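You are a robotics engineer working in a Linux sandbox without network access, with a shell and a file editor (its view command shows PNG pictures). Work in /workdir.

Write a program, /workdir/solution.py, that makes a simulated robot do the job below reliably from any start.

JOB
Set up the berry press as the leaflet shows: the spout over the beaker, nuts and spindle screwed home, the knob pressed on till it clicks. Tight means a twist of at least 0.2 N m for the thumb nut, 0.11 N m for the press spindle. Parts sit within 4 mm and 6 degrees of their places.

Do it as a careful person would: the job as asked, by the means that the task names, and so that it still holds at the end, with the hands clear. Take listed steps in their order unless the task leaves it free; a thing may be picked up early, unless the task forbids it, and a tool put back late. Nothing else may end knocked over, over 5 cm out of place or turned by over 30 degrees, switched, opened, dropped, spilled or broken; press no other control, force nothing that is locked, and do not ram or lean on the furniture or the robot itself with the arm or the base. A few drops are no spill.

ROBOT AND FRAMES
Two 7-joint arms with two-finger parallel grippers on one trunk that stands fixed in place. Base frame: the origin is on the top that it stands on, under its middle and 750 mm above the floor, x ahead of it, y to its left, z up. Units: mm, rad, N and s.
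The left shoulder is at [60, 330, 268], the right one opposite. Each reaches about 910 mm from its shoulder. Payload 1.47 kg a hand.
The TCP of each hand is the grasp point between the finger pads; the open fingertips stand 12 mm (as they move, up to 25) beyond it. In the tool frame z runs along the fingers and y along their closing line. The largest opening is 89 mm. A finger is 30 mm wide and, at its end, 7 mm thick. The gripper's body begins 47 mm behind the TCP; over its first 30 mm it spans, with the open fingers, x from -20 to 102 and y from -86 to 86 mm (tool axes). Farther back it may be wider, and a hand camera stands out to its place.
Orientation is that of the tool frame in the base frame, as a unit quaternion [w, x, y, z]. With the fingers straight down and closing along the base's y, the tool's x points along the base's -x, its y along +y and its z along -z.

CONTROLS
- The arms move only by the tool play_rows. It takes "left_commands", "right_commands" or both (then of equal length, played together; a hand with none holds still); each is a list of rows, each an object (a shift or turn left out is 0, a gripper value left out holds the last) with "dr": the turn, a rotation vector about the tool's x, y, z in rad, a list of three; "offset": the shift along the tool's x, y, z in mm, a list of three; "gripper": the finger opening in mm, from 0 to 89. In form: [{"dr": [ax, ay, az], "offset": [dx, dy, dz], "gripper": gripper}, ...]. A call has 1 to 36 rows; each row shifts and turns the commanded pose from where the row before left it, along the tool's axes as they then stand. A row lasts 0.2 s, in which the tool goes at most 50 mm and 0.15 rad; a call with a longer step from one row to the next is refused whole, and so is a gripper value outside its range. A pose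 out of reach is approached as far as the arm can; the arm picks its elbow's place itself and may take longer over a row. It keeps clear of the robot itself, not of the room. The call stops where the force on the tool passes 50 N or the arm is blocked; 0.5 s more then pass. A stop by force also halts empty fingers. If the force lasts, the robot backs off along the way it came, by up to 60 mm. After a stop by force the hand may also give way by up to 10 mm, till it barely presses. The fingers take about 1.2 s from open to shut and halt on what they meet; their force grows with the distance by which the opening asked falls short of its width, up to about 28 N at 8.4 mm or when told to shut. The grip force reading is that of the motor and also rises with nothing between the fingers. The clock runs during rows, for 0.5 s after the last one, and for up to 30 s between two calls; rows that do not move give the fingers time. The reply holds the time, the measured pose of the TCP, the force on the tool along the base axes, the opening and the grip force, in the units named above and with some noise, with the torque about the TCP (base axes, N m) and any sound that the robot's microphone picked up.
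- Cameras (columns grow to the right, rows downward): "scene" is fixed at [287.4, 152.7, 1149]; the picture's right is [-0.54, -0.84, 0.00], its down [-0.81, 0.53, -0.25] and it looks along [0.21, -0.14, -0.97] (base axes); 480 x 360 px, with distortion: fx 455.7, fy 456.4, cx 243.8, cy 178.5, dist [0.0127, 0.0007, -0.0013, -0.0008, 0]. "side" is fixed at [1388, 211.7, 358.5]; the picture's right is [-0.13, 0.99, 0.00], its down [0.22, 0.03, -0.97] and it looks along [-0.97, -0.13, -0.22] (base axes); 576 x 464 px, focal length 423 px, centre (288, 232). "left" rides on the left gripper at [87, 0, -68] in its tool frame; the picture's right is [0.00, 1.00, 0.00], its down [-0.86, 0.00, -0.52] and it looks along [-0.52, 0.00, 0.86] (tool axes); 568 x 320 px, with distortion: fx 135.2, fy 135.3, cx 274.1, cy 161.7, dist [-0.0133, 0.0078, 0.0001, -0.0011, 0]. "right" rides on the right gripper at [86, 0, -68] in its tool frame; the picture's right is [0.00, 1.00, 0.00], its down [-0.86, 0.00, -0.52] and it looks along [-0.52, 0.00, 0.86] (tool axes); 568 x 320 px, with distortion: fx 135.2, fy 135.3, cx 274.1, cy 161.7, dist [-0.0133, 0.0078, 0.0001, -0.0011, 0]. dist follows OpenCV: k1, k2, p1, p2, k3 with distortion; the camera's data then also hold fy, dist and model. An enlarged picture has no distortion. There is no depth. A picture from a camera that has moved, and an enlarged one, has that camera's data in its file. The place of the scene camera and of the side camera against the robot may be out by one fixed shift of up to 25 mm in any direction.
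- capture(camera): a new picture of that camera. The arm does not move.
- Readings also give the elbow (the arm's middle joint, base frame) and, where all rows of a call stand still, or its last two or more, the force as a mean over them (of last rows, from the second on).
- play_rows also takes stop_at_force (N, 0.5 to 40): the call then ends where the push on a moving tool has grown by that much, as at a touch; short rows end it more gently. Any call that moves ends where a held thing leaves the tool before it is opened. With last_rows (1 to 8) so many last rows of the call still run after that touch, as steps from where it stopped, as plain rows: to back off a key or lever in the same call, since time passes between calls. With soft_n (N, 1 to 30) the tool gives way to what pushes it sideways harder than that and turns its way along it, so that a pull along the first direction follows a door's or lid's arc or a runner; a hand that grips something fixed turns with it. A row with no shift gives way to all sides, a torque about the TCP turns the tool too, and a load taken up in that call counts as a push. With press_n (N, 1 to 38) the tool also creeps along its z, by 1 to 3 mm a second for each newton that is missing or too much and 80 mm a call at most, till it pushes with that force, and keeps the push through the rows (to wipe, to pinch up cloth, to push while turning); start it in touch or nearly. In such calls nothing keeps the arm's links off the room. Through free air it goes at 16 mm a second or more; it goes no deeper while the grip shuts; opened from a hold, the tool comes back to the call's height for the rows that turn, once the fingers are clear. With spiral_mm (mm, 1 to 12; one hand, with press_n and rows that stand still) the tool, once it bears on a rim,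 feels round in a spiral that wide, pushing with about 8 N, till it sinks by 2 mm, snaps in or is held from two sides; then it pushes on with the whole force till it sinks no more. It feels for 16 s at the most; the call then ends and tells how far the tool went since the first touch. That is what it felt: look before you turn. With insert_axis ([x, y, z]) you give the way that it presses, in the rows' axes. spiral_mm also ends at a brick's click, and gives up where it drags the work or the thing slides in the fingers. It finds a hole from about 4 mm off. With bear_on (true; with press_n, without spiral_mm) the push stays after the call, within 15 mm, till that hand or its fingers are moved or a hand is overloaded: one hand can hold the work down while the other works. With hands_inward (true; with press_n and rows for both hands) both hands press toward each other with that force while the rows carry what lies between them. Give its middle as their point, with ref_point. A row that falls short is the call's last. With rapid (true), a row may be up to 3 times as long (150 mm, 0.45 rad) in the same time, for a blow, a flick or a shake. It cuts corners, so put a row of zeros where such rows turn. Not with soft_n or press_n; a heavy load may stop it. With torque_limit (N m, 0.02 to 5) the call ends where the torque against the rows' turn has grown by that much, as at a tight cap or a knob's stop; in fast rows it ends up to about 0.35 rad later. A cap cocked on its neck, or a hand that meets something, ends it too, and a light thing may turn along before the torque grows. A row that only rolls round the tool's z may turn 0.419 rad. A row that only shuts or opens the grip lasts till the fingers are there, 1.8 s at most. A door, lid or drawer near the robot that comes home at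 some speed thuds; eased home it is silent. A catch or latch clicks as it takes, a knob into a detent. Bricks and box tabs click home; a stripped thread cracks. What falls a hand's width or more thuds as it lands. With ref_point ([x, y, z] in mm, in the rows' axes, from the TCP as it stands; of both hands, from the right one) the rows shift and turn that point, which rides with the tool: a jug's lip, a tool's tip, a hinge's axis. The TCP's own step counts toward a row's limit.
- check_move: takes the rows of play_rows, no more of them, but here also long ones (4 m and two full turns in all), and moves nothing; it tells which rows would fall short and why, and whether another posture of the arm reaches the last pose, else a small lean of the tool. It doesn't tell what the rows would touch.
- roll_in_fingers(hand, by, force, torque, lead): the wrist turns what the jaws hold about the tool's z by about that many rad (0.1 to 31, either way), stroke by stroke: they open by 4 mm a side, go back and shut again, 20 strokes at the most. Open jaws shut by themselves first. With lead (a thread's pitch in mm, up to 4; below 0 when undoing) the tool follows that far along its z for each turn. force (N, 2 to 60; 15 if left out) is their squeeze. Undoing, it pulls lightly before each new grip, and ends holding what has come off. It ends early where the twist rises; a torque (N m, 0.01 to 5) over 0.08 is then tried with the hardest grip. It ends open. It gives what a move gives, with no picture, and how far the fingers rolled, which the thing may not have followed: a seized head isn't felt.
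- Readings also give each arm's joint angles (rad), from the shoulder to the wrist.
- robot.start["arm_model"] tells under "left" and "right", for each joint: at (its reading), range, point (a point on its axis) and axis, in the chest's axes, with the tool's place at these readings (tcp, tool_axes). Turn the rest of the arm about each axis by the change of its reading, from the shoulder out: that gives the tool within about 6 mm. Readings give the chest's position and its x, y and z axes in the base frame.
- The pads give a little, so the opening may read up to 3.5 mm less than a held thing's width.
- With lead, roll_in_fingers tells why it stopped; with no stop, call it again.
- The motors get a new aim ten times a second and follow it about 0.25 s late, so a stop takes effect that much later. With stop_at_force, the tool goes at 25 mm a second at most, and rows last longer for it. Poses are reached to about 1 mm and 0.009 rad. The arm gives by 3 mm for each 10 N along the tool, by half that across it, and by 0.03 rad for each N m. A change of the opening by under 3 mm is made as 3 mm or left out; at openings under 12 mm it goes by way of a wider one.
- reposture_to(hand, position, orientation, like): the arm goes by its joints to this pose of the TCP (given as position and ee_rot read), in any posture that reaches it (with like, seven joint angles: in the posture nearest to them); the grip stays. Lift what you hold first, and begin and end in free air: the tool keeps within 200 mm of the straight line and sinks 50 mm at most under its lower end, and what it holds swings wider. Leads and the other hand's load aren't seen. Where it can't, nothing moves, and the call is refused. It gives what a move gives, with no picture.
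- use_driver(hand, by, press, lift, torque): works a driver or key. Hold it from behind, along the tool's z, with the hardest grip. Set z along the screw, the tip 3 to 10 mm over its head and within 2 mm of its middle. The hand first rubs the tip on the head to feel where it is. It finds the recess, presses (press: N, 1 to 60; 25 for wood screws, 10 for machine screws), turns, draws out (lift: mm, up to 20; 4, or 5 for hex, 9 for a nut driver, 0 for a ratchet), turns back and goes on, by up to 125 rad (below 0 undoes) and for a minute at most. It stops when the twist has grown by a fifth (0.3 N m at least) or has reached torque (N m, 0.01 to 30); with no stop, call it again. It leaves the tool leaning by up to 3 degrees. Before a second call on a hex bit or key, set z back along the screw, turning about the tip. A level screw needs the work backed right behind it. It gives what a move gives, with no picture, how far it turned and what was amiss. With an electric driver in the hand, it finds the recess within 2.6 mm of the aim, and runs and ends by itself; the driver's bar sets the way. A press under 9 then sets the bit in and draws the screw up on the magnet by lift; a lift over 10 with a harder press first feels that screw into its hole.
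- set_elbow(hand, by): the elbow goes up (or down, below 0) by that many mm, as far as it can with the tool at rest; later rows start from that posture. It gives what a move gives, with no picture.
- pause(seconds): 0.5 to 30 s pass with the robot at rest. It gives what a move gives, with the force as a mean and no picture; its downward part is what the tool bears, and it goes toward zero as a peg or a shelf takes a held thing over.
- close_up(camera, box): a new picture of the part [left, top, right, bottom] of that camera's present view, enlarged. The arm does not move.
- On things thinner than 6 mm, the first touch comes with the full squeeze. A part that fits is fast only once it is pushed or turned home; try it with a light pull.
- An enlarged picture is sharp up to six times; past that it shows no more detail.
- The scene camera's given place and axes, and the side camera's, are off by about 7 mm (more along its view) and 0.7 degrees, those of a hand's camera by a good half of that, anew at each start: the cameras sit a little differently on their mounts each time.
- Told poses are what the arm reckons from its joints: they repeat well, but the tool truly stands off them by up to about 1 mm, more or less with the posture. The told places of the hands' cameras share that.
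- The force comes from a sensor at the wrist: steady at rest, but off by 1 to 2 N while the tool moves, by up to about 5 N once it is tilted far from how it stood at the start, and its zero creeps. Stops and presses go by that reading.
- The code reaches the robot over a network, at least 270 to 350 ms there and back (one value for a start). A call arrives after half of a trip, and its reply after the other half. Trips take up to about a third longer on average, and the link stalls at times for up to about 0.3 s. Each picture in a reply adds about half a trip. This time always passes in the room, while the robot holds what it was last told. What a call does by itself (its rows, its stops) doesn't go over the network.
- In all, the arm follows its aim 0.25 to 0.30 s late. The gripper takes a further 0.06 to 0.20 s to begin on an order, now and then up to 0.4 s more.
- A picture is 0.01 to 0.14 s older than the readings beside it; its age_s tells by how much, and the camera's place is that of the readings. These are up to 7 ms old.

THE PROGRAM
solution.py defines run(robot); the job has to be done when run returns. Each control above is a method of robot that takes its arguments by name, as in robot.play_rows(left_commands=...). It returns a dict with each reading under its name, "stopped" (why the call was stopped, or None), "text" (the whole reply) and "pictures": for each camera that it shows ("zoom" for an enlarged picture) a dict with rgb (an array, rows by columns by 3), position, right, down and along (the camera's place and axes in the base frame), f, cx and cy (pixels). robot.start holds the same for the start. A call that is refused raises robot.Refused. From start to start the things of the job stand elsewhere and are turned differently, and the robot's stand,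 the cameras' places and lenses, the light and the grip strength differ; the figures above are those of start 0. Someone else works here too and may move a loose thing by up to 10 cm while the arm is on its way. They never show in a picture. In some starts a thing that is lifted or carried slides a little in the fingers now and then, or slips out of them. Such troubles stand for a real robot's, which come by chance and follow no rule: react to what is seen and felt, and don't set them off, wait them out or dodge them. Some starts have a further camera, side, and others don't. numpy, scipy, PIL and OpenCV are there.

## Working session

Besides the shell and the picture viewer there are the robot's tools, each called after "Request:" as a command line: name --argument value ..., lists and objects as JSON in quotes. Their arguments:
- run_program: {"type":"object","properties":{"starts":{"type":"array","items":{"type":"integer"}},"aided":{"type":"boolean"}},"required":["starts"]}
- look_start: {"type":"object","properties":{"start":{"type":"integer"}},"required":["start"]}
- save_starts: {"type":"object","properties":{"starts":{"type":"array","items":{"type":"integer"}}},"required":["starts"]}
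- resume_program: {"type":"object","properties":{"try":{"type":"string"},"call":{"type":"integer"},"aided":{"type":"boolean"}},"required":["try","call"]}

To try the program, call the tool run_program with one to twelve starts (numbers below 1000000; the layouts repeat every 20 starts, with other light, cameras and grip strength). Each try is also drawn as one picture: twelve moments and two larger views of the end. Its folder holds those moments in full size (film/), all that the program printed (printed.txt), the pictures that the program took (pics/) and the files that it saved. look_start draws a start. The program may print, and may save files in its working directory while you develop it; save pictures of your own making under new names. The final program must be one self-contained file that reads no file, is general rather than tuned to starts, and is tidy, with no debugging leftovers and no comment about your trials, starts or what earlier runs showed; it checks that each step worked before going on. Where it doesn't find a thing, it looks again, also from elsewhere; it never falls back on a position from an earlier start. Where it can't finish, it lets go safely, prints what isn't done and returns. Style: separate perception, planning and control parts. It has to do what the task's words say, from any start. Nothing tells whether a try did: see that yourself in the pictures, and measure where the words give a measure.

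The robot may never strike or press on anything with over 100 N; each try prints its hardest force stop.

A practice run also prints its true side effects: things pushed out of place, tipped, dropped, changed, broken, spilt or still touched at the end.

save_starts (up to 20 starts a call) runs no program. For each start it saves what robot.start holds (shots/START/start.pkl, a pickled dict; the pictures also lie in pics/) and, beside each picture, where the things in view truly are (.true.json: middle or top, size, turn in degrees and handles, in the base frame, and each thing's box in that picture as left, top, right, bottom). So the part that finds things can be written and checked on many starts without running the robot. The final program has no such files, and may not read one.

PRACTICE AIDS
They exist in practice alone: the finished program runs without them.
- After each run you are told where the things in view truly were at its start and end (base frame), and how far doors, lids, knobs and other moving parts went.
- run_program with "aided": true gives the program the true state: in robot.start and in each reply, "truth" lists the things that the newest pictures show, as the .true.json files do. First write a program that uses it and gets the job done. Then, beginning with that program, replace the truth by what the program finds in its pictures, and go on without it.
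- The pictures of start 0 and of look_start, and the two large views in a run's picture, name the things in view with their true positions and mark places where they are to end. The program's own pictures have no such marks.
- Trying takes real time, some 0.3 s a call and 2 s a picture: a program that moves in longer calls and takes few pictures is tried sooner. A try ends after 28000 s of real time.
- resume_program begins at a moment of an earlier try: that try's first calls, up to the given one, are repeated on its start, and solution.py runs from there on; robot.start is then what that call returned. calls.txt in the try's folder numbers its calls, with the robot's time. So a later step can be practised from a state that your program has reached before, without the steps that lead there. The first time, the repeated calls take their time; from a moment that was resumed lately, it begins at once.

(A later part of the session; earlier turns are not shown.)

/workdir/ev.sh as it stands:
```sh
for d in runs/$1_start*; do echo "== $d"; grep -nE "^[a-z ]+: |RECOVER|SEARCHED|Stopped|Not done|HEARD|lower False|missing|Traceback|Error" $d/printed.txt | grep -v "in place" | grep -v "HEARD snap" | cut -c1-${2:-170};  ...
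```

View /workdir/tmp/a.png

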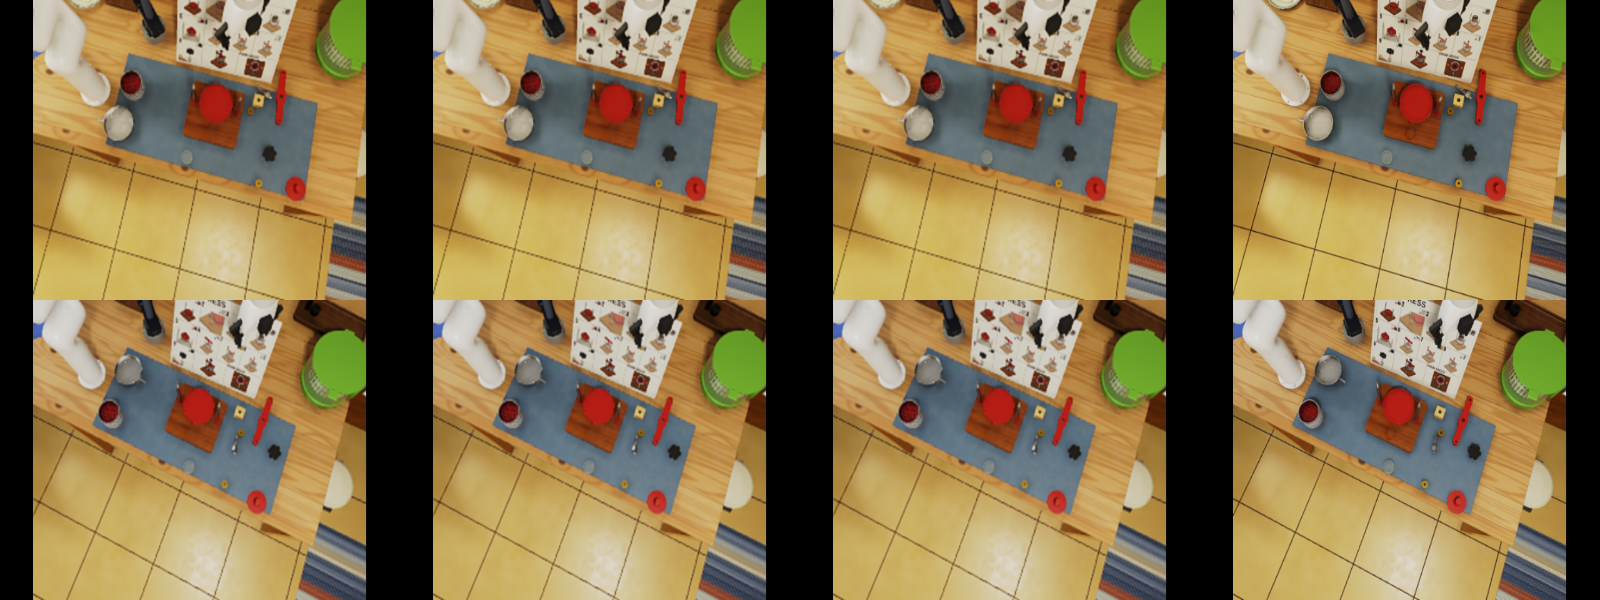

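Request:
run_program --starts '[101,82,85,87,92,97]' --aided true

```text
start 101: the program ran to its end; ended at 1133 s after 498 calls; force stops 0; side effects: none; picture: runs/031_start101/film.png
truly, at the start (base frame, mm): juice beaker middle [486.0, -123.0, 32.0], turned -179.0 degrees; juice pan middle [224.0, -314.0, 24.0], turned -40.0 degrees; currant basket middle [151.0, -186.0, 42.0], turned 59.0 degrees; pressing plate middle [805.0, 197.0, 30.0], turned 157.0 degrees; cross beam middle [508.0, 327.0, 19.0], turned -40.0 degrees; thumb nut middle [484.0, 187.0, 20.0], turned 43.0 degrees; thumb nut middle [711.0, 77.0, 20.0], turned 116.0 degrees; press spindle middle [455.0, 276.0, 22.0], turned 108.0 degrees; star knob middle [651.0, 169.0, 25.0], turned 122.0 degrees; press leaflet middle [226.0, 242.0, 133.0], turned 46.0 degrees; press stand middle [414.0, 53.0, 101.0], turned 45.0 degrees; press work board middle [435.0, 32.0, 17.0], turned 45.0 degrees
truly, at the end (base frame, mm): juice beaker middle [464.0, 3.0, 44.0], turned -179.0 degrees; juice pan middle [408.0, 60.0, 84.0], turned 48.0 degrees; currant basket middle [397.0, 70.0, 106.0], turned 134.0 degrees; pressing plate middle [398.0, 70.0, 136.0], turned 126.0 degrees; cross beam middle [397.0, 70.0, 169.0], turned 45.0 degrees; thumb nut middle [459.0, 133.0, 184.0], turned 159.0 degrees; thumb nut middle [334.0, 8.0, 184.0], turned 94.0 degrees; press spindle middle [397.0, 70.0, 193.0], turned 7.0 degrees; star knob middle [397.0, 70.0, 234.0], turned 75.0 degrees; press stand middle [414.0, 53.0, 101.0], turned 45.0 degrees; press work board middle [435.0, 32.0, 17.0], turned 45.0 degrees; press leaflet middle [226.0, 242.0, 133.0], turned 46.0 degrees
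truly, parts that move: coffee mill crank turns from 0 (shut) to 360 (open) degrees: -0 at the start, -0 to -0 on the way, -0 at the end; spinner lid turns from 0 (shut) to 100 (open) degrees: -0 at the start, -0 to -0 on the way, -0 at the end; spinner basket turns from 0 (shut) to 360 (open) degrees: -0 at the start, -0 to -0 on the way, -0 at the end
ARCHED (array([ 270. , -154.3,   11.8]), 'err[ 1.   0.7 -0.2] tilt0.0/0') TRUE [([458.0, 133.0, 184.0], 0), ([269.0, -155.0, 20.0], 0)]
> thumb nut t640  at[ 270.  -154.3   11.8] w27/42 lean0 cost 0.0+0.0+0.9
  look thumb nut s0.95 d[ 0.  -0.2 -0.4] err[ 1.1  0.5 -0.6] tilt0.0/0
  look thumb nut s0.93 d[-0.5  0.4 -0.1] err[ 0.1  0.7 -0.7] tilt0.1/1
  hand s0.94 d[ 0. -0.  0.] [ 0.1 -0.  -0. ] err[ 1.1 -0.5 -0.5] tilt0.3/1
  seat d[ 0.6 -1.1 -0.2] 0.16
   ENTER stop d[-0.7 -0.1  3.1]
  lower True d[-1.3  0.2 -1. ] F[-0.3 -0.3 -0.4] w27.6
   roll 4.22 z209.7 F[ 5.2 -2.7 -2.3] T0.02 w27.6 
   roll 3.13 z204.5 F[ 0.3 -3.5 -0.9] T-0.05 w27.2 the amount asked; th
   roll 0.01 z203.3 F[ 0.3 -0.4 -0.9] T0.23 w26.0 
   roll 0.01 z203.4 F[ 0.  -0.9 -1.3] T0.37 w25.6 
  real 2000s
thumb nut: in place
> spindle t811 STOP at[419.7 265.9  17.8] w12/19 lean15 cost 3.2+3.7+0.0
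  look spindle s0.69 d[-0.3  0.6  0. ] err[ 1.2  1.2 -0.5] tilt84.5/85
  hand s0.52 d[-0.8 -0.3  0.4] [ 0.  -0.   0.2] err[ 0.6 -1.9  0.1] tilt84.6/85
  seat d[0. 0. 0.] 0.00
  lower True d[ 0.2 -0.1  1. ] F[ 0.5 -0.2 -0.1] w14.0
  SEARCHED (array([ 256.4, -117.2,   18. ]), 'err[ 2.4  0.5 -0.4] tilt84.5/85') TRUE [([269.0, -153.0, 22.0], 85)]
> spindle t864 VIA at[ 256.4 -117.2   18. ] w25/37 lean25 cost 0.6+0.0+1.4
  look spindle s0.58 d[-3.3 -1.5 -0.2] err[ 0.4 -0.5 -0.6] tilt84.5/85
  hand s0.29 d[0.3 0.2 1.7] [-0.   0.  -1.1] err[-1.3  1.1  2.3] y29.1 tilt0.2/2
  seat d[-1.2 -0.4  0.1] -0.17
  lower True d[ 0.6 -0.2  0.3] F[-0.2  0.1 -1. ] w25.2
> spindle t917  at[470.  237.1  12.2] w22/40 lean0 cost 0.0+1.6+0.0
  look spindle s0.64 d[ 1.7 -0.3 -0.2] err[ 0.6  0.7 -0.5] y-29.9 tilt0.0/0
  hand s0.47 d[ 0.2  0.3 -0.8] [0.1 0.1 0.1] err[ 1.6  0.4 -0.6] y29.9 tilt0.3/1
  seat d[ 0.  -0.2  0. ] 0.28
  lower True d[ 0.2 -0.7 -0.1] F[-0.4  0.1 -0.4] w21.6
   roll 3.67 z227.1 F[ 0.1 -0.4 -0.5] T-0.04 w21.6 the amount asked; th
   roll 0.01 z228.6 F[ 0.  -0.3 -0.4] T0.18 w21.6 
  real 2592s
spindle: in place
> knob t1058  at[651.5 170.   11.4] w52/67 lean0 cost 0.0+0.1+0.2
  look knob s0.77 d[ 0.7 -0.6  0.1] err[ 1.3  0.4 -0.5] y-0.1 tilt0.1/0
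  look knob s0.65 d[0.6 0.2 0.1] err[ 1.3  0.9 -0.5] y-0.0 tilt0.5/0
  hand s0.63 d[0. 0. 0.] [-0.  -0.1  0. ] err[ 0.7  0.5 -0.8] y0.3 tilt0.3/0
  seat d[ 0.2 -1.1  0. ] 0.16
  lower True d[ 0.4 -0.3 -1. ] F[-0.5 -0.2  0.4] w51.9
  look knob s0.79 d[-0.3  0.3 -0.6] err[0.7 0.1 0. ] y0.3 tilt0.0/0
   HEARD snap t 1126.5
   pressed 27.8
  real 2749s
knob: in place

start 82: the program ran to its end; ended at 934 s after 408 calls; force stops 0; side effects: none; picture: runs/031_start82/film.png
truly, at the start (base frame, mm): juice beaker middle [327.0, -189.0, 32.0], turned 127.0 degrees; juice pan middle [125.0, -103.0, 24.0], turned -48.0 degrees; currant basket middle [247.0, -319.0, 42.0], turned 57.0 degrees; pressing plate middle [733.0, 187.0, 30.0], turned -47.0 degrees; cross beam middle [590.0, 272.0, 19.0], turned 135.0 degrees; thumb nut middle [680.0, 262.0, 20.0], turned 164.0 degrees; thumb nut middle [496.0, 276.0, 20.0], turned -15.0 degrees; press spindle middle [655.0, 20.0, 22.0], turned -16.0 degrees; star knob middle [645.0, 331.0, 25.0], turned -90.0 degrees; press leaflet middle [245.0, 264.0, 133.0], turned 46.0 degrees; press stand middle [414.0, 53.0, 101.0], turned 45.0 degrees; spinner lid middle [503.0, 649.0, 156.0], turned to -0.0 degrees (shut 0.0, open 100.0); press work board middle [435.0, 32.0, 17.0], turned 45.0 degrees
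truly, at the end (base frame, mm): juice beaker middle [462.0, 3.0, 44.0], turned 142.0 degrees; juice pan middle [405.0, 61.0, 84.0], turned 45.0 degrees; currant basket middle [395.0, 71.0, 106.0], turned 101.0 degrees; pressing plate middle [396.0, 71.0, 136.0], turned -32.0 degrees; cross beam middle [395.0, 70.0, 169.0], turned -135.0 degrees; thumb nut middle [458.0, 133.0, 184.0], turned 72.0 degrees; thumb nut middle [333.0, 9.0, 184.0], turned -100.0 degrees; press spindle middle [395.0, 70.0, 193.0], turned -172.0 degrees; star knob middle [395.0, 70.0, 234.0], turned -148.0 degrees; press stand middle [413.0, 53.0, 101.0], turned 45.0 degrees; press work board middle [435.0, 32.0, 17.0], turned 45.0 degrees; press leaflet middle [245.0, 264.0, 133.0], turned 46.0 degrees
truly, parts that move: spinner lid turns from 0 (shut) to 100 (open) degrees: -0 at the start, -0 to -0 on the way, -0 at the end; coffee mill crank turns from 0 (shut) to 360 (open) degrees: -0 at the start, -0 to -0 on the way, -0 at the end; spinner basket turns from 0 (shut) to 360 (open) degrees: -0 at the start, -0 to -0 on the way, -0 at the end
6 the amount asked; th
   roll 0.02 z202.9 F[ 0.3 -0.2 -3.1] T0.33 w25.5 
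  real 1094s
thumb nut: in place
> thumb nut t473  at[495.4 278.4  12. ] w27/42 lean0 cost 0.0+1.1+0.9
  look thumb nut s0.91 d[-0.3 -1.5 -0.4] err[-0.9  0.8 -0.4] tilt0.0/0
  look thumb nut s0.94 d[-0.   0.8  0.2] err[-0.9  0.  -0.2] tilt0.4/0
  hand s0.93 d[ 0. -0. -0.] [-0. -0.  0.] err[-0.4  0.2 -0.1] tilt0.1/0
  seat d[ 0.2 -1.5 -0.2] 0.21
   ENTER stop d[ 0.6 -0.5  4.9]
  SPIRAL d[-0.6  1.7 -6.1] 6s stopped in row 3 (left hand): it sank and bears again, or is held from two sides; the commanded pose is now the measured one
  lower True d[ 0.   1.2 -1.3] F[-0.1  1.   0.6] w25.5
   roll 3.18 z204.2 F[-0.2  1.5  1.3] T0.0 w26.8 the amount asked; th
   roll 0.01 z204.0 F[-0.5  0.9  0.8] T0.4 w26.8 
  real 1501s
thumb nut: in place
> spindle t623 STOP at[664.6  57.7  17.1] w12/24 lean0 cost 1.0+1.2+0.3
  look spindle s0.71 d[ 1.7  0.  -0.1] err[-0.1  0.1 -1.3] tilt84.5/85
  hand s0.45 d[ 0.5  0.1 -0.5] [ 0.  -0.   0.2] err[-0.3  0.7 -0.9] tilt84.4/85
  seat d[0. 0. 0.] 0.00
  lower True d[ 0.6 -0.2 -1.2] F[0.  0.8 0.6] w14.0
  SEARCHED (array([670. , 115.5,  17.9]), 'err[-0.5  0.4 -0.4] tilt84.5/85') TRUE [([665.0, 153.0, 22.0], 85)]
> spindle t680 VIA at[670.  115.5  17.9] w25/37 lean18 cost 0.0+0.3+2.3
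  look spindle s0.80 d[1.3 1.  0.2] err[ 0.3  1.3 -0.2] tilt84.5/85
  hand s0.60 d[ 0.4 -0.1 -2.2] [ 0. -0.  1.] err[1.2 0.6 0.7] y-28.5 tilt0.1/1
  seat d[ 1.  -0.8  0.1] -0.03
  lower True d[ 0.4 -0.2  0. ] F[-0.4  0.4  1.1] w24.7
> spindle t731  at[471.  237.7  12.3] w22/40 lean0 cost 0.0+1.2+0.0
  look spindle s0.63 d[-1.1  0.6 -0.1] err[-0.1  0.3 -0.2] y29.1 tilt0.0/0
  hand s0.41 d[ 0.   0.1 -0.3] [ 0.1 -0.1 -0. ] err[-0.9  0.5 -0.1] y29.5 tilt0.1/1
  seat d[-1.1 -0.2 -0.1] -0.03
  lower True d[ 0.5 -0.3  0.4] F[-0.3  1.2 -0.1] w21.6
   roll 3.73 z227.2 F[0.1 0.8 0.5] T-0.11 w21.6 the amount asked; th
   roll 0.01 z228.6 F[0.5 0.2 0.5] T0.17 w21.6 
  real 2081s
spindle: in place
> knob t867  at[644.7 331.5  12. ] w52/67 lean0 cost 0.0+0.3+0.2
  look knob s0.78 d[-0.2  0.1 -0.3] err[-0.5  0.6 -0.3] y0.1 tilt0.0/0
  look knob s0.68 d[-0.2  0.4 -0.1] err[-0.4  0.4 -0.4] y0.2 tilt0.2/0
  hand s0.59 d[-0.1 -0.2 -0. ] [-0.1 -0.2 -0.1] err[0.1 0.2 0. ] y-0.5 tilt0.3/0
  seat d[-1.3 -0.6 -0. ] 0.07
  lower True d[ 0.2 -0.  -1.2] F[0.3 0.9 1.1] w52.0
  look knob s0.86 d[-0.2 -0.2 -1.1] err[-0.5  0.2 -0.5] y-0.6 tilt0.1/0
   HEARD snap t 928.2
   pressed 18.2
  real 2231s
knob: in place

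start 85: the program ran to its end; ended at 1032 s after 430 calls; force stops 0; side effects: none; picture: runs/031_start85/film.png
truly, at the start (base frame, mm): juice beaker middle [127.0, -202.0, 32.0], turned -166.0 degrees; juice pan middle [233.0, -71.0, 24.0], turned 45.0 degrees; currant basket middle [380.0, -220.0, 42.0], turned -100.0 degrees; pressing plate middle [788.0, 220.0, 30.0], turned -82.0 degrees; cross beam middle [540.0, 356.0, 19.0], turned -52.0 degrees; thumb nut middle [503.0, -124.0, 20.0], turned -40.0 degrees; thumb nut middle [707.0, 286.0, 20.0], turned 17.0 degrees; press spindle middle [477.0, 296.0, 22.0], turned 135.0 degrees; star knob middle [608.0, -8.0, 25.0], turned -112.0 degrees; press leaflet middle [226.0, 242.0, 133.0], turned 46.0 degrees; press stand middle [414.0, 53.0, 101.0], turned 45.0 degrees; press work board middle [435.0, 32.0, 17.0], turned 45.0 degrees
truly, at the end (base frame, mm): juice beaker middle [464.0, 3.0, 44.0], turned 133.0 degrees; juice pan middle [406.0, 60.0, 84.0], turned 46.0 degrees; currant basket middle [396.0, 70.0, 106.0], turned -39.0 degrees; pressing plate middle [396.0, 70.0, 136.0], turned -118.0 degrees; cross beam middle [397.0, 70.0, 169.0], turned 45.0 degrees; thumb nut middle [334.0, 8.0, 184.0], turned -28.0 degrees; thumb nut middle [458.0, 133.0, 184.0], turned -84.0 degrees; press spindle middle [397.0, 70.0, 193.0], turned -173.0 degrees; star knob middle [397.0, 70.0, 234.0], turned -105.0 degrees; press stand middle [414.0, 53.0, 101.0], turned 45.0 degrees; press work board middle [435.0, 32.0, 17.0], turned 45.0 degrees; press leaflet middle [226.0, 242.0, 133.0], turned 46.0 degrees
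truly, parts that move: coffee mill crank turns from 0 (shut) to 360 (open) degrees: -0 at the start, -0 to -0 on the way, -0 at the end; spinner lid turns from 0 (shut) to 100 (open) degrees: -0 at the start, -0 to -0 on the way, -0 at the end; spinner basket turns from 0 (shut) to 360 (open) degrees: -0 at the start, -0 to -0 on the way, -0 at the end
 w26.9 
  real 1235s
thumb nut: in place
> thumb nut t536  at[ 502.6 -124.1   12. ] w27/42 lean0 cost 0.0+0.0+0.9
  look thumb nut s0.92 d[-0.4 -0.3 -0.5] err[-0.8 -0.4 -0.5] tilt0.0/0
  look thumb nut s0.91 d[-0.3  0.  -0.4] err[-1.3  0.7 -0.9] tilt0.3/0
  hand s0.93 d[-0.   0.  -0.1] [ 0.1 -0.1  0. ] err[-1.4 -0.7  0.1] tilt0.2/0
  seat d[ 0.1 -0.4 -0. ] 0.02
   ENTER stop d[0.5 0.3 3.9]
  SPIRAL d[-0.7  0.3 -4.5] 6s stopped in row 3 (left hand): it sank and bears again, or is held from two sides; the commanded pose is now the measured one
  lower True d[-0.3  0.7 -0.6] F[0.  0.3 0.3] w27.9
   roll 5.19 z208.2 F[5.4 0.5 0.1] T0.04 w27.5 
   roll 3.15 z204.5 F[-0.2  0.4  0.6] T0.07 w26.0 the amount asked; th
   roll 0.01 z204.1 F[-0.2 -0.4  0.2] T0.37 w26.0 
  real 1693s
thumb nut: in place
> spindle t707 STOP at[449.1 269.4  17.9] w25/37 lean15 cost 1.2+1.1+0.2
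  look spindle s0.72 d[-1.2 -0.   0.1] err[-1.3 -0.3 -0.4] tilt84.5/85
  hand s0.46 d[ 0.  -0.   0.7] [-0.   0.  -0.2] err[-0.3 -0.3 -0.4] tilt84.5/85
  seat d[0. 0. 0.] 0.00
  lower True d[-0.2 -0.3  0.3] F[-0.3  0.3  0.7] w24.8
  SEARCHED (array([591.9, 172.9,  17.9]), 'err[-1.6  0.5 -0.4] tilt84.5/85') TRUE [([622.0, 198.0, 22.0], 85)]
> spindle t764 VIA at[591.9 172.9  17.9] w25/37 lean18 cost 0.0+0.3+2.3
  look spindle s0.70 d[ 3.8 -3.2  0. ] err[ 0.2 -0.8 -0.4] tilt84.5/85
  hand s0.61 d[ 0.8 -0.  -1.9] [-0.   0.   1.3] err[-0.5 -1.2  0. ] y-28.8 tilt0.2/2
  seat d[-0.  -0.2  0.1] -0.10
  lower True d[ 0.5 -0.2 -1.6] F[-0.9  0.3  1.2] w25.2
> spindle t817  at[470.1 236.2  12.7] w22/40 lean0 cost 0.0+1.2+0.0
  look spindle s0.73 d[-0.5  0.4 -0.2] err[-0.4 -0.4 -0. ] y29.7 tilt0.1/0
  hand s0.40 d[0.1 0.1 0. ] [ 0.1 -0.   0. ] err[-1.3 -0.2  0.1] y29.9 tilt0.3/1
  seat d[ 0.5 -0.4  0.1] -0.04
  lower True d[0.1 0.5 0.7] F[-0.1  0.3  0.2] w21.6
   roll 3.75 z227.6 F[-0.7 -0.4  0.4] T-0.11 w21.6 the amount asked; th
   roll 0.00 z228.9 F[ 0.3 -0.2  0.4] T0.21 w21.6 
  real 2278s
spindle: in place
> knob t954  at[606.7  -8.3  11.9] w52/67 lean0 cost 0.0+0.1+0.2
  look knob s0.82 d[-0.1 -0.5 -0.5] err[-1.3  0.3 -0.6] y0.3 tilt0.1/0
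  look knob s0.67 d[ 0.  -0.1  0. ] err[-1.4 -0.3 -0.6] y0.4 tilt0.3/0
  hand s0.60 d[-0. -0. -0.] [ 0.  -0.1  0.1] err[-0.4 -0.7  0.1] y0.1 tilt0.2/1
  seat d[ 0.1 -0.1  0. ] -0.02
  lower True d[-0.1  0.2 -0.9] F[0.  0.1 0.6] w52.1
  look knob s0.84 d[ 0.   0.1 -0.6] err[-0.4 -0.1  0.1] y0.1 tilt0.1/0
   HEARD snap t 1025.4
   pressed 29.0
  real 2447s
knob: in place

start 87: the program ran to its end; ended at 1151 s after 491 calls; force stops 0; side effects: none; picture: runs/031_start87/film.png
truly, at the start (base frame, mm): juice beaker middle [579.0, -47.0, 32.0], turned -151.0 degrees; juice pan middle [136.0, -158.0, 24.0], turned 128.0 degrees; currant basket middle [270.0, -290.0, 42.0], turned -148.0 degrees; pressing plate middle [795.0, 171.0, 30.0], turned 65.0 degrees; cross beam middle [537.0, 320.0, 19.0], turned 134.0 degrees; thumb nut middle [544.0, 210.0, 20.0], turned -9.0 degrees; thumb nut middle [689.0, 69.0, 20.0], turned 65.0 degrees; press spindle middle [571.0, 171.0, 22.0], turned 57.0 degrees; star knob middle [664.0, 312.0, 25.0], turned 109.0 degrees; press leaflet middle [226.0, 242.0, 133.0], turned 46.0 degrees; press stand middle [414.0, 53.0, 101.0], turned 45.0 degrees; press work board middle [435.0, 32.0, 17.0], turned 45.0 degrees
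truly, at the end (base frame, mm): juice beaker middle [464.0, 4.0, 44.0], turned -167.0 degrees; juice pan middle [407.0, 60.0, 84.0], turned 44.0 degrees; currant basket middle [397.0, 71.0, 106.0], turned -61.0 degrees; pressing plate middle [397.0, 70.0, 136.0], turned 34.0 degrees; cross beam middle [398.0, 71.0, 169.0], turned -135.0 degrees; thumb nut middle [459.0, 133.0, 184.0], turned -57.0 degrees; thumb nut middle [334.0, 8.0, 184.0], turned 45.0 degrees; press spindle middle [398.0, 71.0, 193.0], turned -172.0 degrees; star knob middle [398.0, 71.0, 234.0], turned 75.0 degrees; press stand middle [414.0, 53.0, 101.0], turned 45.0 degrees; press work board middle [435.0, 32.0, 17.0], turned 45.0 degrees; press leaflet middle [226.0, 242.0, 133.0], turned 46.0 degrees
truly, parts that move: coffee mill crank turns from 0 (shut) to 360 (open) degrees: -0 at the start, -0 to -0 on the way, -0 at the end; spinner lid turns from 0 (shut) to 100 (open) degrees: -0 at the start, -0 to -0 on the way, -0 at the end; spinner basket turns from 0 (shut) to 360 (open) degrees: -0 at the start, -0 to -0 on the way, -0 at the end
[-0.4  0.2 -0.4] tilt0.0/0
  look thumb nut s0.85 d[-0.7  0.1 -0.3] err[-0.6 -0.3 -0.7] tilt0.1/0
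  hand s0.87 d[-0.1 -0.  -0.1] [-0.  0. -0.] err[-0.2  0.6 -1.1] tilt0.1/0
  seat d[0. 0. 0.] 0.00
  lower True d[-0.4 -0.3 -0.9] F[ 0.2 -0.1  0.7] w27.6
  SEARCHED (array([ 266.5, -154.8,   11.8]), 'err[-0.5  0.2 -0.2] tilt0.0/0') TRUE [([459.0, 133.0, 184.0], 0), ([267.0, -155.0, 20.0], 0)]
> thumb nut t708  at[ 266.5 -154.8   11.8] w27/42 lean0 cost 0.0+0.0+0.9
  look thumb nut s0.96 d[-0.3  0.4 -0.3] err[-0.7  0.6 -0.5] tilt0.0/0
  look thumb nut s0.93 d[-0.6  0.3 -0. ] err[-0.9  0.6 -0.5] tilt0.3/0
  hand s0.95 d[-0. -0.  0.] [-0.   0.1 -0. ] err[-0.  -0.1 -0.6] tilt0.3/0
  seat d[ 0.7 -0.9 -0.1] -0.01
   ENTER stop d[ 0.1 -0.   4.6]
  SPIRAL d[-2.  -0.5 -5.9] 5s stopped in row 3 (left hand): it sank and bears again, or is held from two sides; the commanded pose is now the measured one
  lower True d[-1.9 -0.5 -1.3] F[-0.7 -2.4  0.5] w27.2
   roll 5.21 z209.7 F[6.1 1.5 0.9] T0.01 w28.0 
   roll 3.31 z202.7 F[ 0.1 -2.3  0.6] T-0.05 w25.6 the amount asked; th
   roll 0.01 z204.5 F[-3.1  0.5  0.9] T0.24 w26.0 
   roll 0.01 z204.5 F[-4.   0.9  1.4] T0.35 w26.0 
  real 2090s
thumb nut: in place
> spindle t882 VIA at[537.7 190.4  17.8] w25/37 lean18 cost 0.0+0.1+2.4
  look spindle s0.67 d[2.2 2.7 0. ] err[ 0.5  0.5 -0.5] tilt84.5/85
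  hand s0.56 d[ 0.2 -0.1 -0.3] [-0.  0.  0.] err[ 1.6 -0.4 -0.4] y29.5 tilt0.3/1
  seat d[-1.2  0.5  0.2] -0.05
  lower True d[ 0.5 -0.5 -0.7] F[-0.6 -0.1  0.6] w24.8
> spindle t932  at[471.5 236.8  12.3] w22/40 lean0 cost 0.0+1.2+0.0
  look spindle s0.71 d[-0.8  0.5 -0.2] err[-0.2  0.2 -0.3] y28.8 tilt0.0/0
  hand s0.41 d[ 0.2  0.3 -0.5] [0.1 0.  0.1] err[ 0.9 -0.1 -0.1] y29.7 tilt0.2/0
  seat d[ 0.4 -0.1  0.2] -0.19
  lower True d[-0.  -0.5  0. ] F[-0.1  1.   0.9] w21.6
   roll 3.74 z227.8 F[-1.  -0.5  0.8] T-0.07 w21.6 the amount asked; th
   roll 0.02 z228.2 F[-0.4  0.4  0.6] T0.16 w21.6 
  real 2565s
spindle: in place
> knob t1074  at[664.6 311.7  11.9] w52/67 lean0 cost 0.0+0.2+0.2
  look knob s0.84 d[-0.3 -0.3 -0.1] err[ 0.3 -0.5 -0.2] y-0.4 tilt0.1/0
  look knob s0.70 d[ 0.5  0.5 -0.1] err[ 0.7 -0.  -0.3] y-0.1 tilt0.4/0
  hand s0.68 d[-0.1 -0.  -0. ] [ 0.1 -0.   0. ] err[-0.4  0.2 -0.2] y-0.5 tilt0.2/0
  seat d[ 0.6 -0.  -0. ] -0.17
  lower True d[ 0.5 -0.9 -0.6] F[-0.5  0.3  1.3] w52.0
  look knob s0.88 d[-0.7  0.8 -0.7] err[-0.5  0.  -0.1] y-0.0 tilt0.1/0
   HEARD snap t 1144.6
   pressed 28.9
  real 2733s
knob: in place

start 92: the program ran to its end; ended at 1082 s after 461 calls; force stops 0; side effects: none; picture: runs/031_start92/film.png
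truly, at the start (base frame, mm): juice beaker middle [565.0, -56.0, 32.0], turned -34.0 degrees; juice pan middle [171.0, -120.0, 24.0], turned -52.0 degrees; currant basket middle [281.0, -247.0, 42.0], turned 44.0 degrees; pressing plate middle [758.0, 127.0, 30.0], turned 121.0 degrees; cross beam middle [590.0, 272.0, 19.0], turned 135.0 degrees; thumb nut middle [631.0, 334.0, 20.0], turned 101.0 degrees; thumb nut middle [499.0, -139.0, 20.0], turned -101.0 degrees; press spindle middle [372.0, 198.0, 22.0], turned 122.0 degrees; star knob middle [544.0, 182.0, 25.0], turned -37.0 degrees; press leaflet middle [226.0, 242.0, 133.0], turned 46.0 degrees; press stand middle [414.0, 53.0, 101.0], turned 45.0 degrees; press work board middle [435.0, 32.0, 17.0], turned 45.0 degrees
truly, at the end (base frame, mm): juice beaker middle [463.0, 4.0, 44.0], turned -55.0 degrees; juice pan middle [407.0, 61.0, 84.0], turned 45.0 degrees; currant basket middle [398.0, 71.0, 106.0], turned 118.0 degrees; pressing plate middle [398.0, 71.0, 136.0], turned 136.0 degrees; cross beam middle [397.0, 70.0, 169.0], turned -135.0 degrees; thumb nut middle [458.0, 133.0, 184.0], turned -36.0 degrees; thumb nut middle [410.0, -86.0, 37.0], turned -178.0 degrees; press spindle middle [372.0, 198.0, 22.0], turned 122.0 degrees; star knob middle [544.0, 182.0, 25.0], turned -37.0 degrees; spinner lid middle [503.0, 649.0, 156.0], turned to -0.0 degrees (shut 0.0, open 100.0); spinner basket middle [499.0, 654.0, 80.0], turned to -0.0 degrees (shut 0.0, open 360.0)
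truly, parts that move: coffee mill crank turns from 0 (shut) to 360 (open) degrees: -0 at the start, -0 to -0 on the way, -0 at the end; spinner lid turns from 0 (shut) to 100 (open) degrees: -0 at the start, -0 to -0 on the way, -0 at the end; spinner basket turns from 0 (shut) to 360 (open) degrees: -0 at the start, -0 to -0 on the way, -0 at the end; spinner crank turns from 0 (shut) to 360 (open) degrees: -0 at the start, -0 to -0 on the way, -0 at the end
asured one
  lower False d[ 1.9  3.4 -9.3] F[1.4 3.4 0.9] w27.5
  hand s0.49 d[ 1.1 -1.1  0.1] [-0. -0. -0.] err[ 4.   1.2 -1.3] tilt0.2/180
  seat d[ 0.5 -1.1 -0.1] 0.22
   ENTER stop d[-0.4  0.7  3.7]
  SPIRAL d[  2.7   2.3 -13. ] 7s stopped in row 3 (left hand): it sank and bears again, or is held from two sides; the commanded pose is now the measured one
  lower False d[ 2.   2.4 -9.2] F[1.3 2.7 0.4] w27.5
thumb nut: it doesn't go into its seat
  RECOVER t 652.7 tcp [334.3   8.3 237.6] w 27.5 was [336.    5.2 208.7]
  STANDMOTION d[ 0.3 -0.3  0. ] 0.03
  SEARCHED (array([ 458.8, -164.5,   11.9]), 'err[ 0.8 -0.5 -0.1] tilt0.0/180') TRUE [([458.0, 133.0, 184.0], 0), ([458.0, -164.0, 20.0], 180)]
> thumb nut t690  at[ 458.8 -164.5   11.9] w27/42 lean0 cost 0.0+0.0+1.1
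  look thumb nut s0.45 d[ 1.8 -1.3 -0. ] err[ 2.7 -1.9 -0.1] tilt0.0/180
thumb nut: it isn't as it was
  RECOVER t 700.1 tcp [ 459.1 -163.8   80. ] w 41.6 was [ 458.8 -164.5   11.9]
  STANDMOTION d[ 0.4 -0.2  0. ] 0.00
  SEARCHED (array([ 459. , -164.7,   11.9]), 'err[ 1.  -0.7 -0.1] tilt0.0/180') TRUE [([458.0, 133.0, 184.0], 0), ([458.0, -164.0, 20.0], 180)]
> thumb nut t721  at[ 459.  -164.7   11.9] w27/42 lean0 cost 0.0+0.0+1.1
  look thumb nut s0.54 d[-0.3 -2.6 -0. ] err[ 0.7 -3.2 -0.2] tilt0.0/180
  look thumb nut s0.44 d[-0.3 -1.4 -0.1] err[ 0.2 -5.1 -0.3] tilt0.3/180
  hand s0.54 d[-0.4  0.1 -1.8] [ 0. -0.  0.] err[ 1.1  2.4 -1.8] tilt0.3/180
  seat d[ 0.6 -1.1  0.1] 0.12
  SPIRAL d[ -0.1   4.5 -13. ] 8s stopped in row 3 (left hand): it sank and bears again, or is held from two sides; the commanded pose is now the measured one
  lower False d[ -0.1   4.6 -10.1] F[-0.9  5.1  1.7] w27.5
  hand s0.50 d[ 1.6 -0.4 -0.1] [ 0.1 -0.  -0. ] err[ 1.6  2.8 -2.7] tilt0.2/180
  seat d[ 0.6 -1.1  0.1] 0.13
  SPIRAL d[  0.9   3.1 -13. ] 7s stopped in row 3 (left hand): it sank and bears again, or is held from two sides; the commanded pose is now the measured one
  lower False d[  0.9   3.3 -10.3] F[-0.3  5.5  1.8] w27.5
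  hand s0.29 d[-1.   0.3 -0.5] [ 0.1 -0.   0. ] err[ 1.3  3.1 -2.3] tilt0.3/180
  seat d[ 0.5 -1.2  0.2] 0.13
  lower True d[0.1 0.7 2.4] F[ 0.1 -0.2  0.3] w27.5
   HEARD thud t 815.0
thumb nut: it isn't in the fingers
  RECOVER t 821.6 tcp [334.2   7.3 211.1] w 7.6 was [335.1   7.7 183.2]
  STANDMOTION d[ 0.4 -0.3  0. ] 0.01
  SEARCHED None TRUE [([458.0, 133.0, 184.0], 0), ([410.0, -86.0, 37.0], 180)]
Stopped: the thumb nut is nowhere to be seen
Not done: thumb nut, spindle, knob

start 97: the program ran to its end; ended at 1084 s after 488 calls; force stops 0; side effects: none; picture: runs/031_start97/film.png
truly, at the start (base frame, mm): juice beaker middle [559.0, -9.0, 32.0], turned -82.0 degrees; juice pan middle [233.0, -71.0, 24.0], turned 45.0 degrees; currant basket middle [235.0, -274.0, 42.0], turned -129.0 degrees; pressing plate middle [767.0, 236.0, 30.0], turned 61.0 degrees; cross beam middle [523.0, 322.0, 19.0], turned 149.0 degrees; thumb nut middle [625.0, 337.0, 20.0], turned -58.0 degrees; thumb nut middle [499.0, -64.0, 20.0], turned -87.0 degrees; press spindle middle [333.0, 163.0, 22.0], turned -35.0 degrees; star knob middle [590.0, 147.0, 25.0], turned 31.0 degrees; press leaflet middle [226.0, 242.0, 133.0], turned 46.0 degrees; press stand middle [414.0, 53.0, 101.0], turned 45.0 degrees; press work board middle [435.0, 32.0, 17.0], turned 45.0 degrees
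truly, at the end (base frame, mm): juice beaker middle [463.0, 3.0, 44.0], turned -82.0 degrees; juice pan middle [407.0, 59.0, 84.0], turned 44.0 degrees; currant basket middle [397.0, 69.0, 106.0], turned 0.0 degrees; pressing plate middle [397.0, 68.0, 136.0], turned 56.0 degrees; cross beam middle [397.0, 71.0, 169.0], turned -135.0 degrees; thumb nut middle [458.0, 133.0, 184.0], turned -67.0 degrees; thumb nut middle [405.0, 271.0, 8.0], turned -46.0 degrees; press spindle middle [333.0, 164.0, 22.0], turned -35.0 degrees; star knob middle [590.0, 147.0, 25.0], turned 31.0 degrees; press leaflet middle [225.0, 242.0, 133.0], turned 46.0 degrees; press stand middle [414.0, 53.0, 101.0], turned 45.0 degrees; press work board middle [435.0, 32.0, 17.0], turned 45.0 degrees; spinner lid middle [503.0, 649.0, 156.0], turned to -0.0 degrees (shut 0.0, open 100.0)
truly, parts that move: coffee mill crank turns from 0 (shut) to 360 (open) degrees: -0 at the start, -0 to -0 on the way, -0 at the end; spinner lid turns from 0 (shut) to 100 (open) degrees: -0 at the start, -0 to -0 on the way, -0 at the end; spinner basket turns from 0 (shut) to 360 (open) degrees: -0 at the start, -0 to -0 on the way, -0 at the end
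, 180)]
> thumb nut t888 STOP at[408.9 272.1  11.9] w27/42 lean30 cost 2.5+1.7+0.0
  look thumb nut s0.13 d[-1.   4.9  0. ] err[-0.2  4.  12. ] tilt0.1/180
thumb nut: it isn't as it was
  RECOVER t 904.5 tcp [419.9 266.2  83.9] w 42.1 was [408.9 272.1  11.9]
  STANDMOTION d[-0.   0.1  0. ] 0.01
  SEARCHED (array([409. , 272. ,  11.9]), 'err[ 1.  -1.  11.9] tilt0.1/180') TRUE [([458.0, 133.0, 184.0], 0), ([408.0, 273.0, 8.0], 180)]
> thumb nut t921  at[409.  272.   11.9] w27/42 lean0 cost 0.0+8.7+0.9
  look thumb nut s0.36 d[ 4.5 -4.7 -0.1] err[ 5.5 -5.7 11.9] tilt0.1/180
thumb nut: it isn't as it was
  RECOVER t 936.5 tcp [409.  272.1  79.2] w 42.1 was [409.  272.   11.9]
  STANDMOTION d[-0.1 -0.3  0. ] -0.00
  SEARCHED (array([409.1, 271.7,  11.9]), 'err[ 1.1 -1.3 11.9] tilt0.1/180') TRUE [([458.0, 133.0, 184.0], 0), ([408.0, 273.0, 8.0], 180)]
> thumb nut t955 STOP at[409.1 271.7  11.9] w27/42 lean15 cost 1.2+4.7+0.0
  look thumb nut s0.55 d[-4.4  5.1 -0.1] err[-3.3  3.8 11.8] tilt0.1/180
thumb nut: it isn't in the fingers
  RECOVER t 981.1 tcp [408.3 273.3  42.9] w 0.0 was [404.7 276.8  11.8]
  STANDMOTION d[ 0.  -0.3  0. ] -0.02
  SEARCHED (array([406.7, 270.6,  11.8]), 'err[ 1.7 -0.5 11.8] tilt0.1/180') TRUE [([458.0, 133.0, 184.0], 0), ([405.0, 271.0, 8.0], 180)]
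> thumb nut t1002 STOP at[406.7 270.6  11.8] w27/42 lean30 cost 2.5+3.7+0.0
  look thumb nut s0.14 d[ 5.2 -2.1  0.1] err[ 7.  -2.5 11.9] tilt0.1/180
thumb nut: it isn't as it was
  RECOVER t 1016.8 tcp [417.9 264.9  83.5] w 42.1 was [406.7 270.6  11.8]
  STANDMOTION d[ 0.1 -0.1  0. ] -0.02
  SEARCHED (array([405.6, 270.5,  -0.1]), 'err[ 0.6 -0.5 -0.1] tilt0.0/180') TRUE [([458.0, 133.0, 184.0], 0), ([405.0, 271.0, 8.0], 180)]
thumb nut: no grip on it is within reach
  RECOVER t 1034.7 tcp [376.1 275.6 329.7] w 42.1 was [405.6 270.5  -0.1]
  STANDMOTION d[-0.1 -0.2  0. ] -0.02
  SEARCHED (array([405.4, 270.3,  -0.1]), 'err[ 0.4 -0.7 -0.1] tilt0.0/180') TRUE [([458.0, 133.0, 184.0], 0), ([405.0, 271.0, 8.0], 180)]
thumb nut: no grip on it is within reach
  RECOVER t 1054.6 tcp [377.1 276.6 329.9] w 42.1 was [405.4 270.3  -0.1]
  STANDMOTION d[-0. -0.  0.] 0.01
  SEARCHED (array([405.1, 270.9,  -0.1]), 'err[ 0.1 -0.1 -0.1] tilt0.0/180') TRUE [([458.0, 133.0, 184.0], 0), ([405.0, 271.0, 8.0], 180)]
thumb nut: no grip on it is within reach
  RECOVER t 1073.7 tcp [375.8 275.4 330.1] w 42.1 was [405.1 270.9  -0.1]
Stopped: thumb nut: no grip on it is within reach
Not done: thumb nut, spindle, knob
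```

```bash
cd /workdir; sh ev.sh 031 140 | grep -v "^1:survey" | awk '/start92|start97/{s=1} /start101|start8/{s=0} !s'; for s in 92 97; do echo "=== $s"; awk '/thumb nut: in place/{p=1} p' runs/031_start$s/printed.txt | head -32 | cut -c1-175; done
```

```text
== runs/031_start101
41:beam: a move was cut short: stopped in row 10 (left hand): the held thing left the tool; the commanded pose is now the measured one
42:  RECOVER t 282.9 tcp [547.4 295.  127.7] w 0.0 was [509.  327.5  11.6]
44:  SEARCHED (array([514.5, 324.2,  11.5]), 'err[ 0.6  1.2 -0.5] y0.1 tilt0.1/0') TRUE [([514.0, 323.0, 19.0], 0)]
60:  SEARCHED (array([ 270.5, -156. ,   11.8]), 'err[ 0.5  1.  -0.2] tilt0.0/0') TRUE [([270.0, -157.0, 20.0], 0), ([711.0, 77.0, 20.0], 0)]
79:  SEARCHED (array([ 270. , -154.3,   11.8]), 'err[ 1.   0.7 -0.2] tilt0.0/0') TRUE [([458.0, 133.0, 184.0], 0), ([269.0, -155.0, 20.0], 0
98:  SEARCHED (array([ 256.4, -117.2,   18. ]), 'err[ 2.4  0.5 -0.4] tilt84.5/85') TRUE [([269.0, -153.0, 22.0], 85)]
== runs/031_start82
74:  SEARCHED (array([670. , 115.5,  17.9]), 'err[-0.5  0.4 -0.4] tilt84.5/85') TRUE [([665.0, 153.0, 22.0], 85)]
== runs/031_start85
50:thumb nut: a move was cut short: stopped in row 5 (left hand): the held thing left the tool; the commanded pose is now the measured one
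51:  RECOVER t 350.4 tcp [705.5 285.   93.2] w 0.0 was [705.3 284.9  11.4]
53:  SEARCHED (array([704.8, 284.9,  11.2]), 'err[-1.2 -1.1 -0.8] tilt0.1/0') TRUE [([503.0, -124.0, 20.0], 0), ([706.0, 286.0, 20.0], 0)]
82:  SEARCHED (array([591.9, 172.9,  17.9]), 'err[-1.6  0.5 -0.4] tilt84.5/85') TRUE [([622.0, 198.0, 22.0], 85)]
== runs/031_start87
13:pan: the fingers met something on the way down
14:  RECOVER t 134.5 tcp [ 147.1 -112.8   46.1] w 17.6 was [ 124.1 -166.6   11.2]
16:  SEARCHED (array([ 124.3, -167. ,   10.6]), 'err[ 0.3  0.1 -1.3] y0.0 tilt0.2/0') TRUE [([136.0, -158.0, 24.0], 0)]
19:pan: the fingers met something on the way down
20:  RECOVER t 166.2 tcp [ 183.8 -173.1   46.1] w 17.6 was [ 124.6 -166.4   10.9]
22:  SEARCHED (array([ 124.2, -167.4,   10.4]), 'err[ 0.2 -0.3 -1.6] y-1.0 tilt0.1/0') TRUE [([136.0, -158.0, 24.0], 0)]
25:pan: the fingers met something on the way down
26:  RECOVER t 199.9 tcp [ 146.9 -112.8   45.9] w 17.6 was [ 124.3 -167.1   10.8]
28:  SEARCHED (array([ 124.5, -167.8,   10.4]), 'err[-0.5  0.2 -1.6] y-0.2 tilt0.3/0') TRUE [([137.0, -159.0, 24.0], 0)]
35:  SEARCHED (array([ 231.5, -117.9,   11. ]), 'err[-0.5  0.7 -1. ] y-0.6 tilt0.1/0') TRUE [([218.0, -124.0, 24.0], 0)]
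88:  SEARCHED (array([ 266.5, -154.8,   11.8]), 'err[-0.5  0.2 -0.2] tilt0.0/0') TRUE [([459.0, 133.0, 184.0], 0), ([267.0, -155.0, 20.0], 0
=== 92
thumb nut: in place
> thumb nut t518  at[ 499.2 -141.    12.1] w27/42 lean0 cost 0.0+0.0+0.9
  look thumb nut s0.87 d[-0.4  0.8 -0.4] err[-0.3 -1.2 -0.4] tilt0.0/0
  look thumb nut s0.90 d[-0.2 -0.3 -0.1] err[-0.  -0.3 -0.4] tilt0.5/0
thumb nut: a move was cut short: stopped in row 9 (left hand): the held thing left the tool; the commanded pose is now the measured one
  RECOVER t 538.5 tcp [ 498.  -140.2  129.7] w 0.0 was [ 498.1 -140.    11.6]
  STANDMOTION d[ 0.4 -0.2  0. ] -0.07
  SEARCHED (array([ 460.6, -166.2,   12. ]), 'err[ 0.6 -0.2 -0. ] tilt0.0/180') TRUE [([458.0, 133.0, 184.0], 0), ([460.0, -166.0, 20.0], 180)]
> thumb nut t557  at[ 460.6 -166.2   12. ] w27/42 lean0 cost 0.0+0.0+0.9
  look thumb nut s0.52 d[ 1.6 -3.2 -0. ] err[ 2.2 -3.4 -0.1] tilt0.0/180
  look thumb nut s0.39 d[ 1.9 -0.8 -0. ] err[ 4.2 -3.9 -0.1] tilt0.2/180
  hand s0.43 d[ 0.1 -0.1 -0.5] [-0.   0.1  0. ] err[ 2.6  1.5 -1. ] tilt0.1/180
  seat d[ 0.3 -1.2 -0. ] 0.21
   ENTER stop d[0.1 0.5 4.4]
  SPIRAL d[  1.8   3.4 -13.1] 6s stopped in row 3 (left hand): it sank and bears again, or is held from two sides; the commanded pose is now the measured one
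  lower False d[ 1.5  3.4 -8.7] F[1.  2.5 0.3] w27.5
  hand s0.50 d[-0.4  0.4 -0.7] [0. 0. 0.] err[ 2.   2.4 -1.6] tilt0.0/180
  seat d[ 0.3 -1.2 -0.1] 0.24
   ENTER stop d[0.4 0.5 3.7]
  SPIRAL d[  1.5   3.1 -13. ] 6s stopped in row 3 (left hand): it sank and bears again, or is held from two sides; the commanded pose is now the measured one
  lower False d[ 1.9  3.4 -9.3] F[1.4 3.4 0.9] w27.5
  hand s0.49 d[ 1.1 -1.1  0.1] [-0. -0. -0.] err[ 4.   1.2 -1.3] tilt0.2/180
  seat d[ 0.5 -1.1 -0.1] 0.22
   ENTER stop d[-0.4  0.7  3.7]
  SPIRAL d[  2.7   2.3 -13. ] 7s stopped in row 3 (left hand): it sank and bears again, or is held from two sides; the commanded pose is now the measured one
  lower False d[ 2.   2.4 -9.2] F[1.3 2.7 0.4] w27.5
thumb nut: it doesn't go into its seat
  RECOVER t 652.7 tcp [334.3   8.3 237.6] w 27.5 was [336.    5.2 208.7]
  STANDMOTION d[ 0.3 -0.3  0. ] 0.03
  SEARCHED (array([ 458.8, -164.5,   11.9]), 'err[ 0.8 -0.5 -0.1] tilt0.0/180') TRUE [([458.0, 133.0, 184.0], 0), ([458.0, -164.0, 20.0], 180)]
> thumb nut t690  at[ 458.8 -164.5   11.9] w27/42 lean0 cost 0.0+0.0+1.1
  look thumb nut s0.45 d[ 1.8 -1.3 -0. ] err[ 2.7 -1.9 -0.1] tilt0.0/180
=== 97
thumb nut: in place
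> thumb nut t672  at[624.6 336.7  11.8] w27/42 lean0 cost 0.0+0.2+0.9
  look thumb nut s0.05 d[-4.5  0.2  0. ] err[213.1  65.   11.8] tilt0.0/180
thumb nut: it isn't as it was
  RECOVER t 680.2 tcp [624.1 336.8  79.8] w 42.1 was [624.6 336.7  11.8]
  SEARCHED (array([408.7, 270.8,  12. ]), 'err[ 1.7 -1.2 12. ] tilt0.0/180') TRUE [([458.0, 133.0, 184.0], 0), ([407.0, 272.0, 8.0], 180)]
> thumb nut t792  at[408.7 270.8  12. ] w27/42 lean0 cost 0.0+2.5+0.9
  look thumb nut s0.34 d[ 3.7 -5.   0. ] err[ 5.5 -6.2 12. ] tilt0.0/180
thumb nut: it isn't as it was
  RECOVER t 800.9 tcp [408.9 270.9  80.2] w 42.1 was [408.7 270.8  12. ]
  SEARCHED (array([408.6, 271.1,  12. ]), 'err[ 1.6 -0.9 12. ] tilt0.0/180') TRUE [([458.0, 133.0, 184.0], 0), ([407.0, 272.0, 8.0], 180)]
> thumb nut t811  at[408.6 271.1  12. ] w27/42 lean0 cost 0.0+4.6+0.9
  look thumb nut s0.37 d[ 4.1 -4.8 -0.2] err[ 5.7 -5.7 11.8] tilt0.0/180
thumb nut: it isn't as it was
  RECOVER t 818.9 tcp [408.6 271.8  80. ] w 42.1 was [408.6 271.1  12. ]
  SEARCHED (array([409. , 271.3,  12. ]), 'err[ 2.  -0.7 12. ] tilt0.0/180') TRUE [([458.0, 133.0, 184.0], 0), ([407.0, 272.0, 8.0], 180)]
> thumb nut t829  at[409.  271.3  12. ] w27/42 lean0 cost 0.0+6.6+0.9
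  look thumb nut s0.35 d[ 4.  -5.2 -0. ] err[ 6.  -5.9 12. ] tilt0.0/180
thumb nut: it isn't as it was
  RECOVER t 837.3 tcp [408.8 271.5  79.5] w 42.1 was [409.  271.3  12. ]
  SEARCHED (array([408.3, 271.1,  12. ]), 'err[ 1.3 -0.9 12. ] tilt0.0/180') TRUE [([458.0, 133.0, 184.0], 0), ([407.0, 272.0, 8.0], 180)]
> thumb nut t847 STOP at[408.3 271.1  12. ] w27/42 lean15 cost 1.2+2.8+0.0
  look thumb nut s0.55 d[-4.   4.2 -0. ] err[-2.7  3.4 12. ] tilt0.0/180
thumb nut: it isn't in the fingers
  RECOVER t 868.6 tcp [407.7 271.5  42.8] w 0.0 was [404.3 275.4  12. ]
  STANDMOTION d[ 0.1 -0.2  0. ] -0.01
  SEARCHED (array([408.9, 272.1,  11.9]), 'err[ 0.9 -0.9 11.9] tilt0.1/180') TRUE [([458.0, 133.0, 184.0], 0), ([408.0, 273.0, 8.0], 180)]
> thumb nut t888 STOP at[408.9 272.1  11.9] w27/42 lean30 cost 2.5+1.7+0.0
  look thumb nut s0.13 d[-1.   4.9  0. ] err[-0.2  4.  12. ] tilt0.1/180
thumb nut: it isn't as it was
  RECOVER t 904.5 tcp [419.9 266.2  83.9] w 42.1 was [408.9 272.1  11.9]
  STANDMOTION d[-0.   0.1  0. ] 0.01
```

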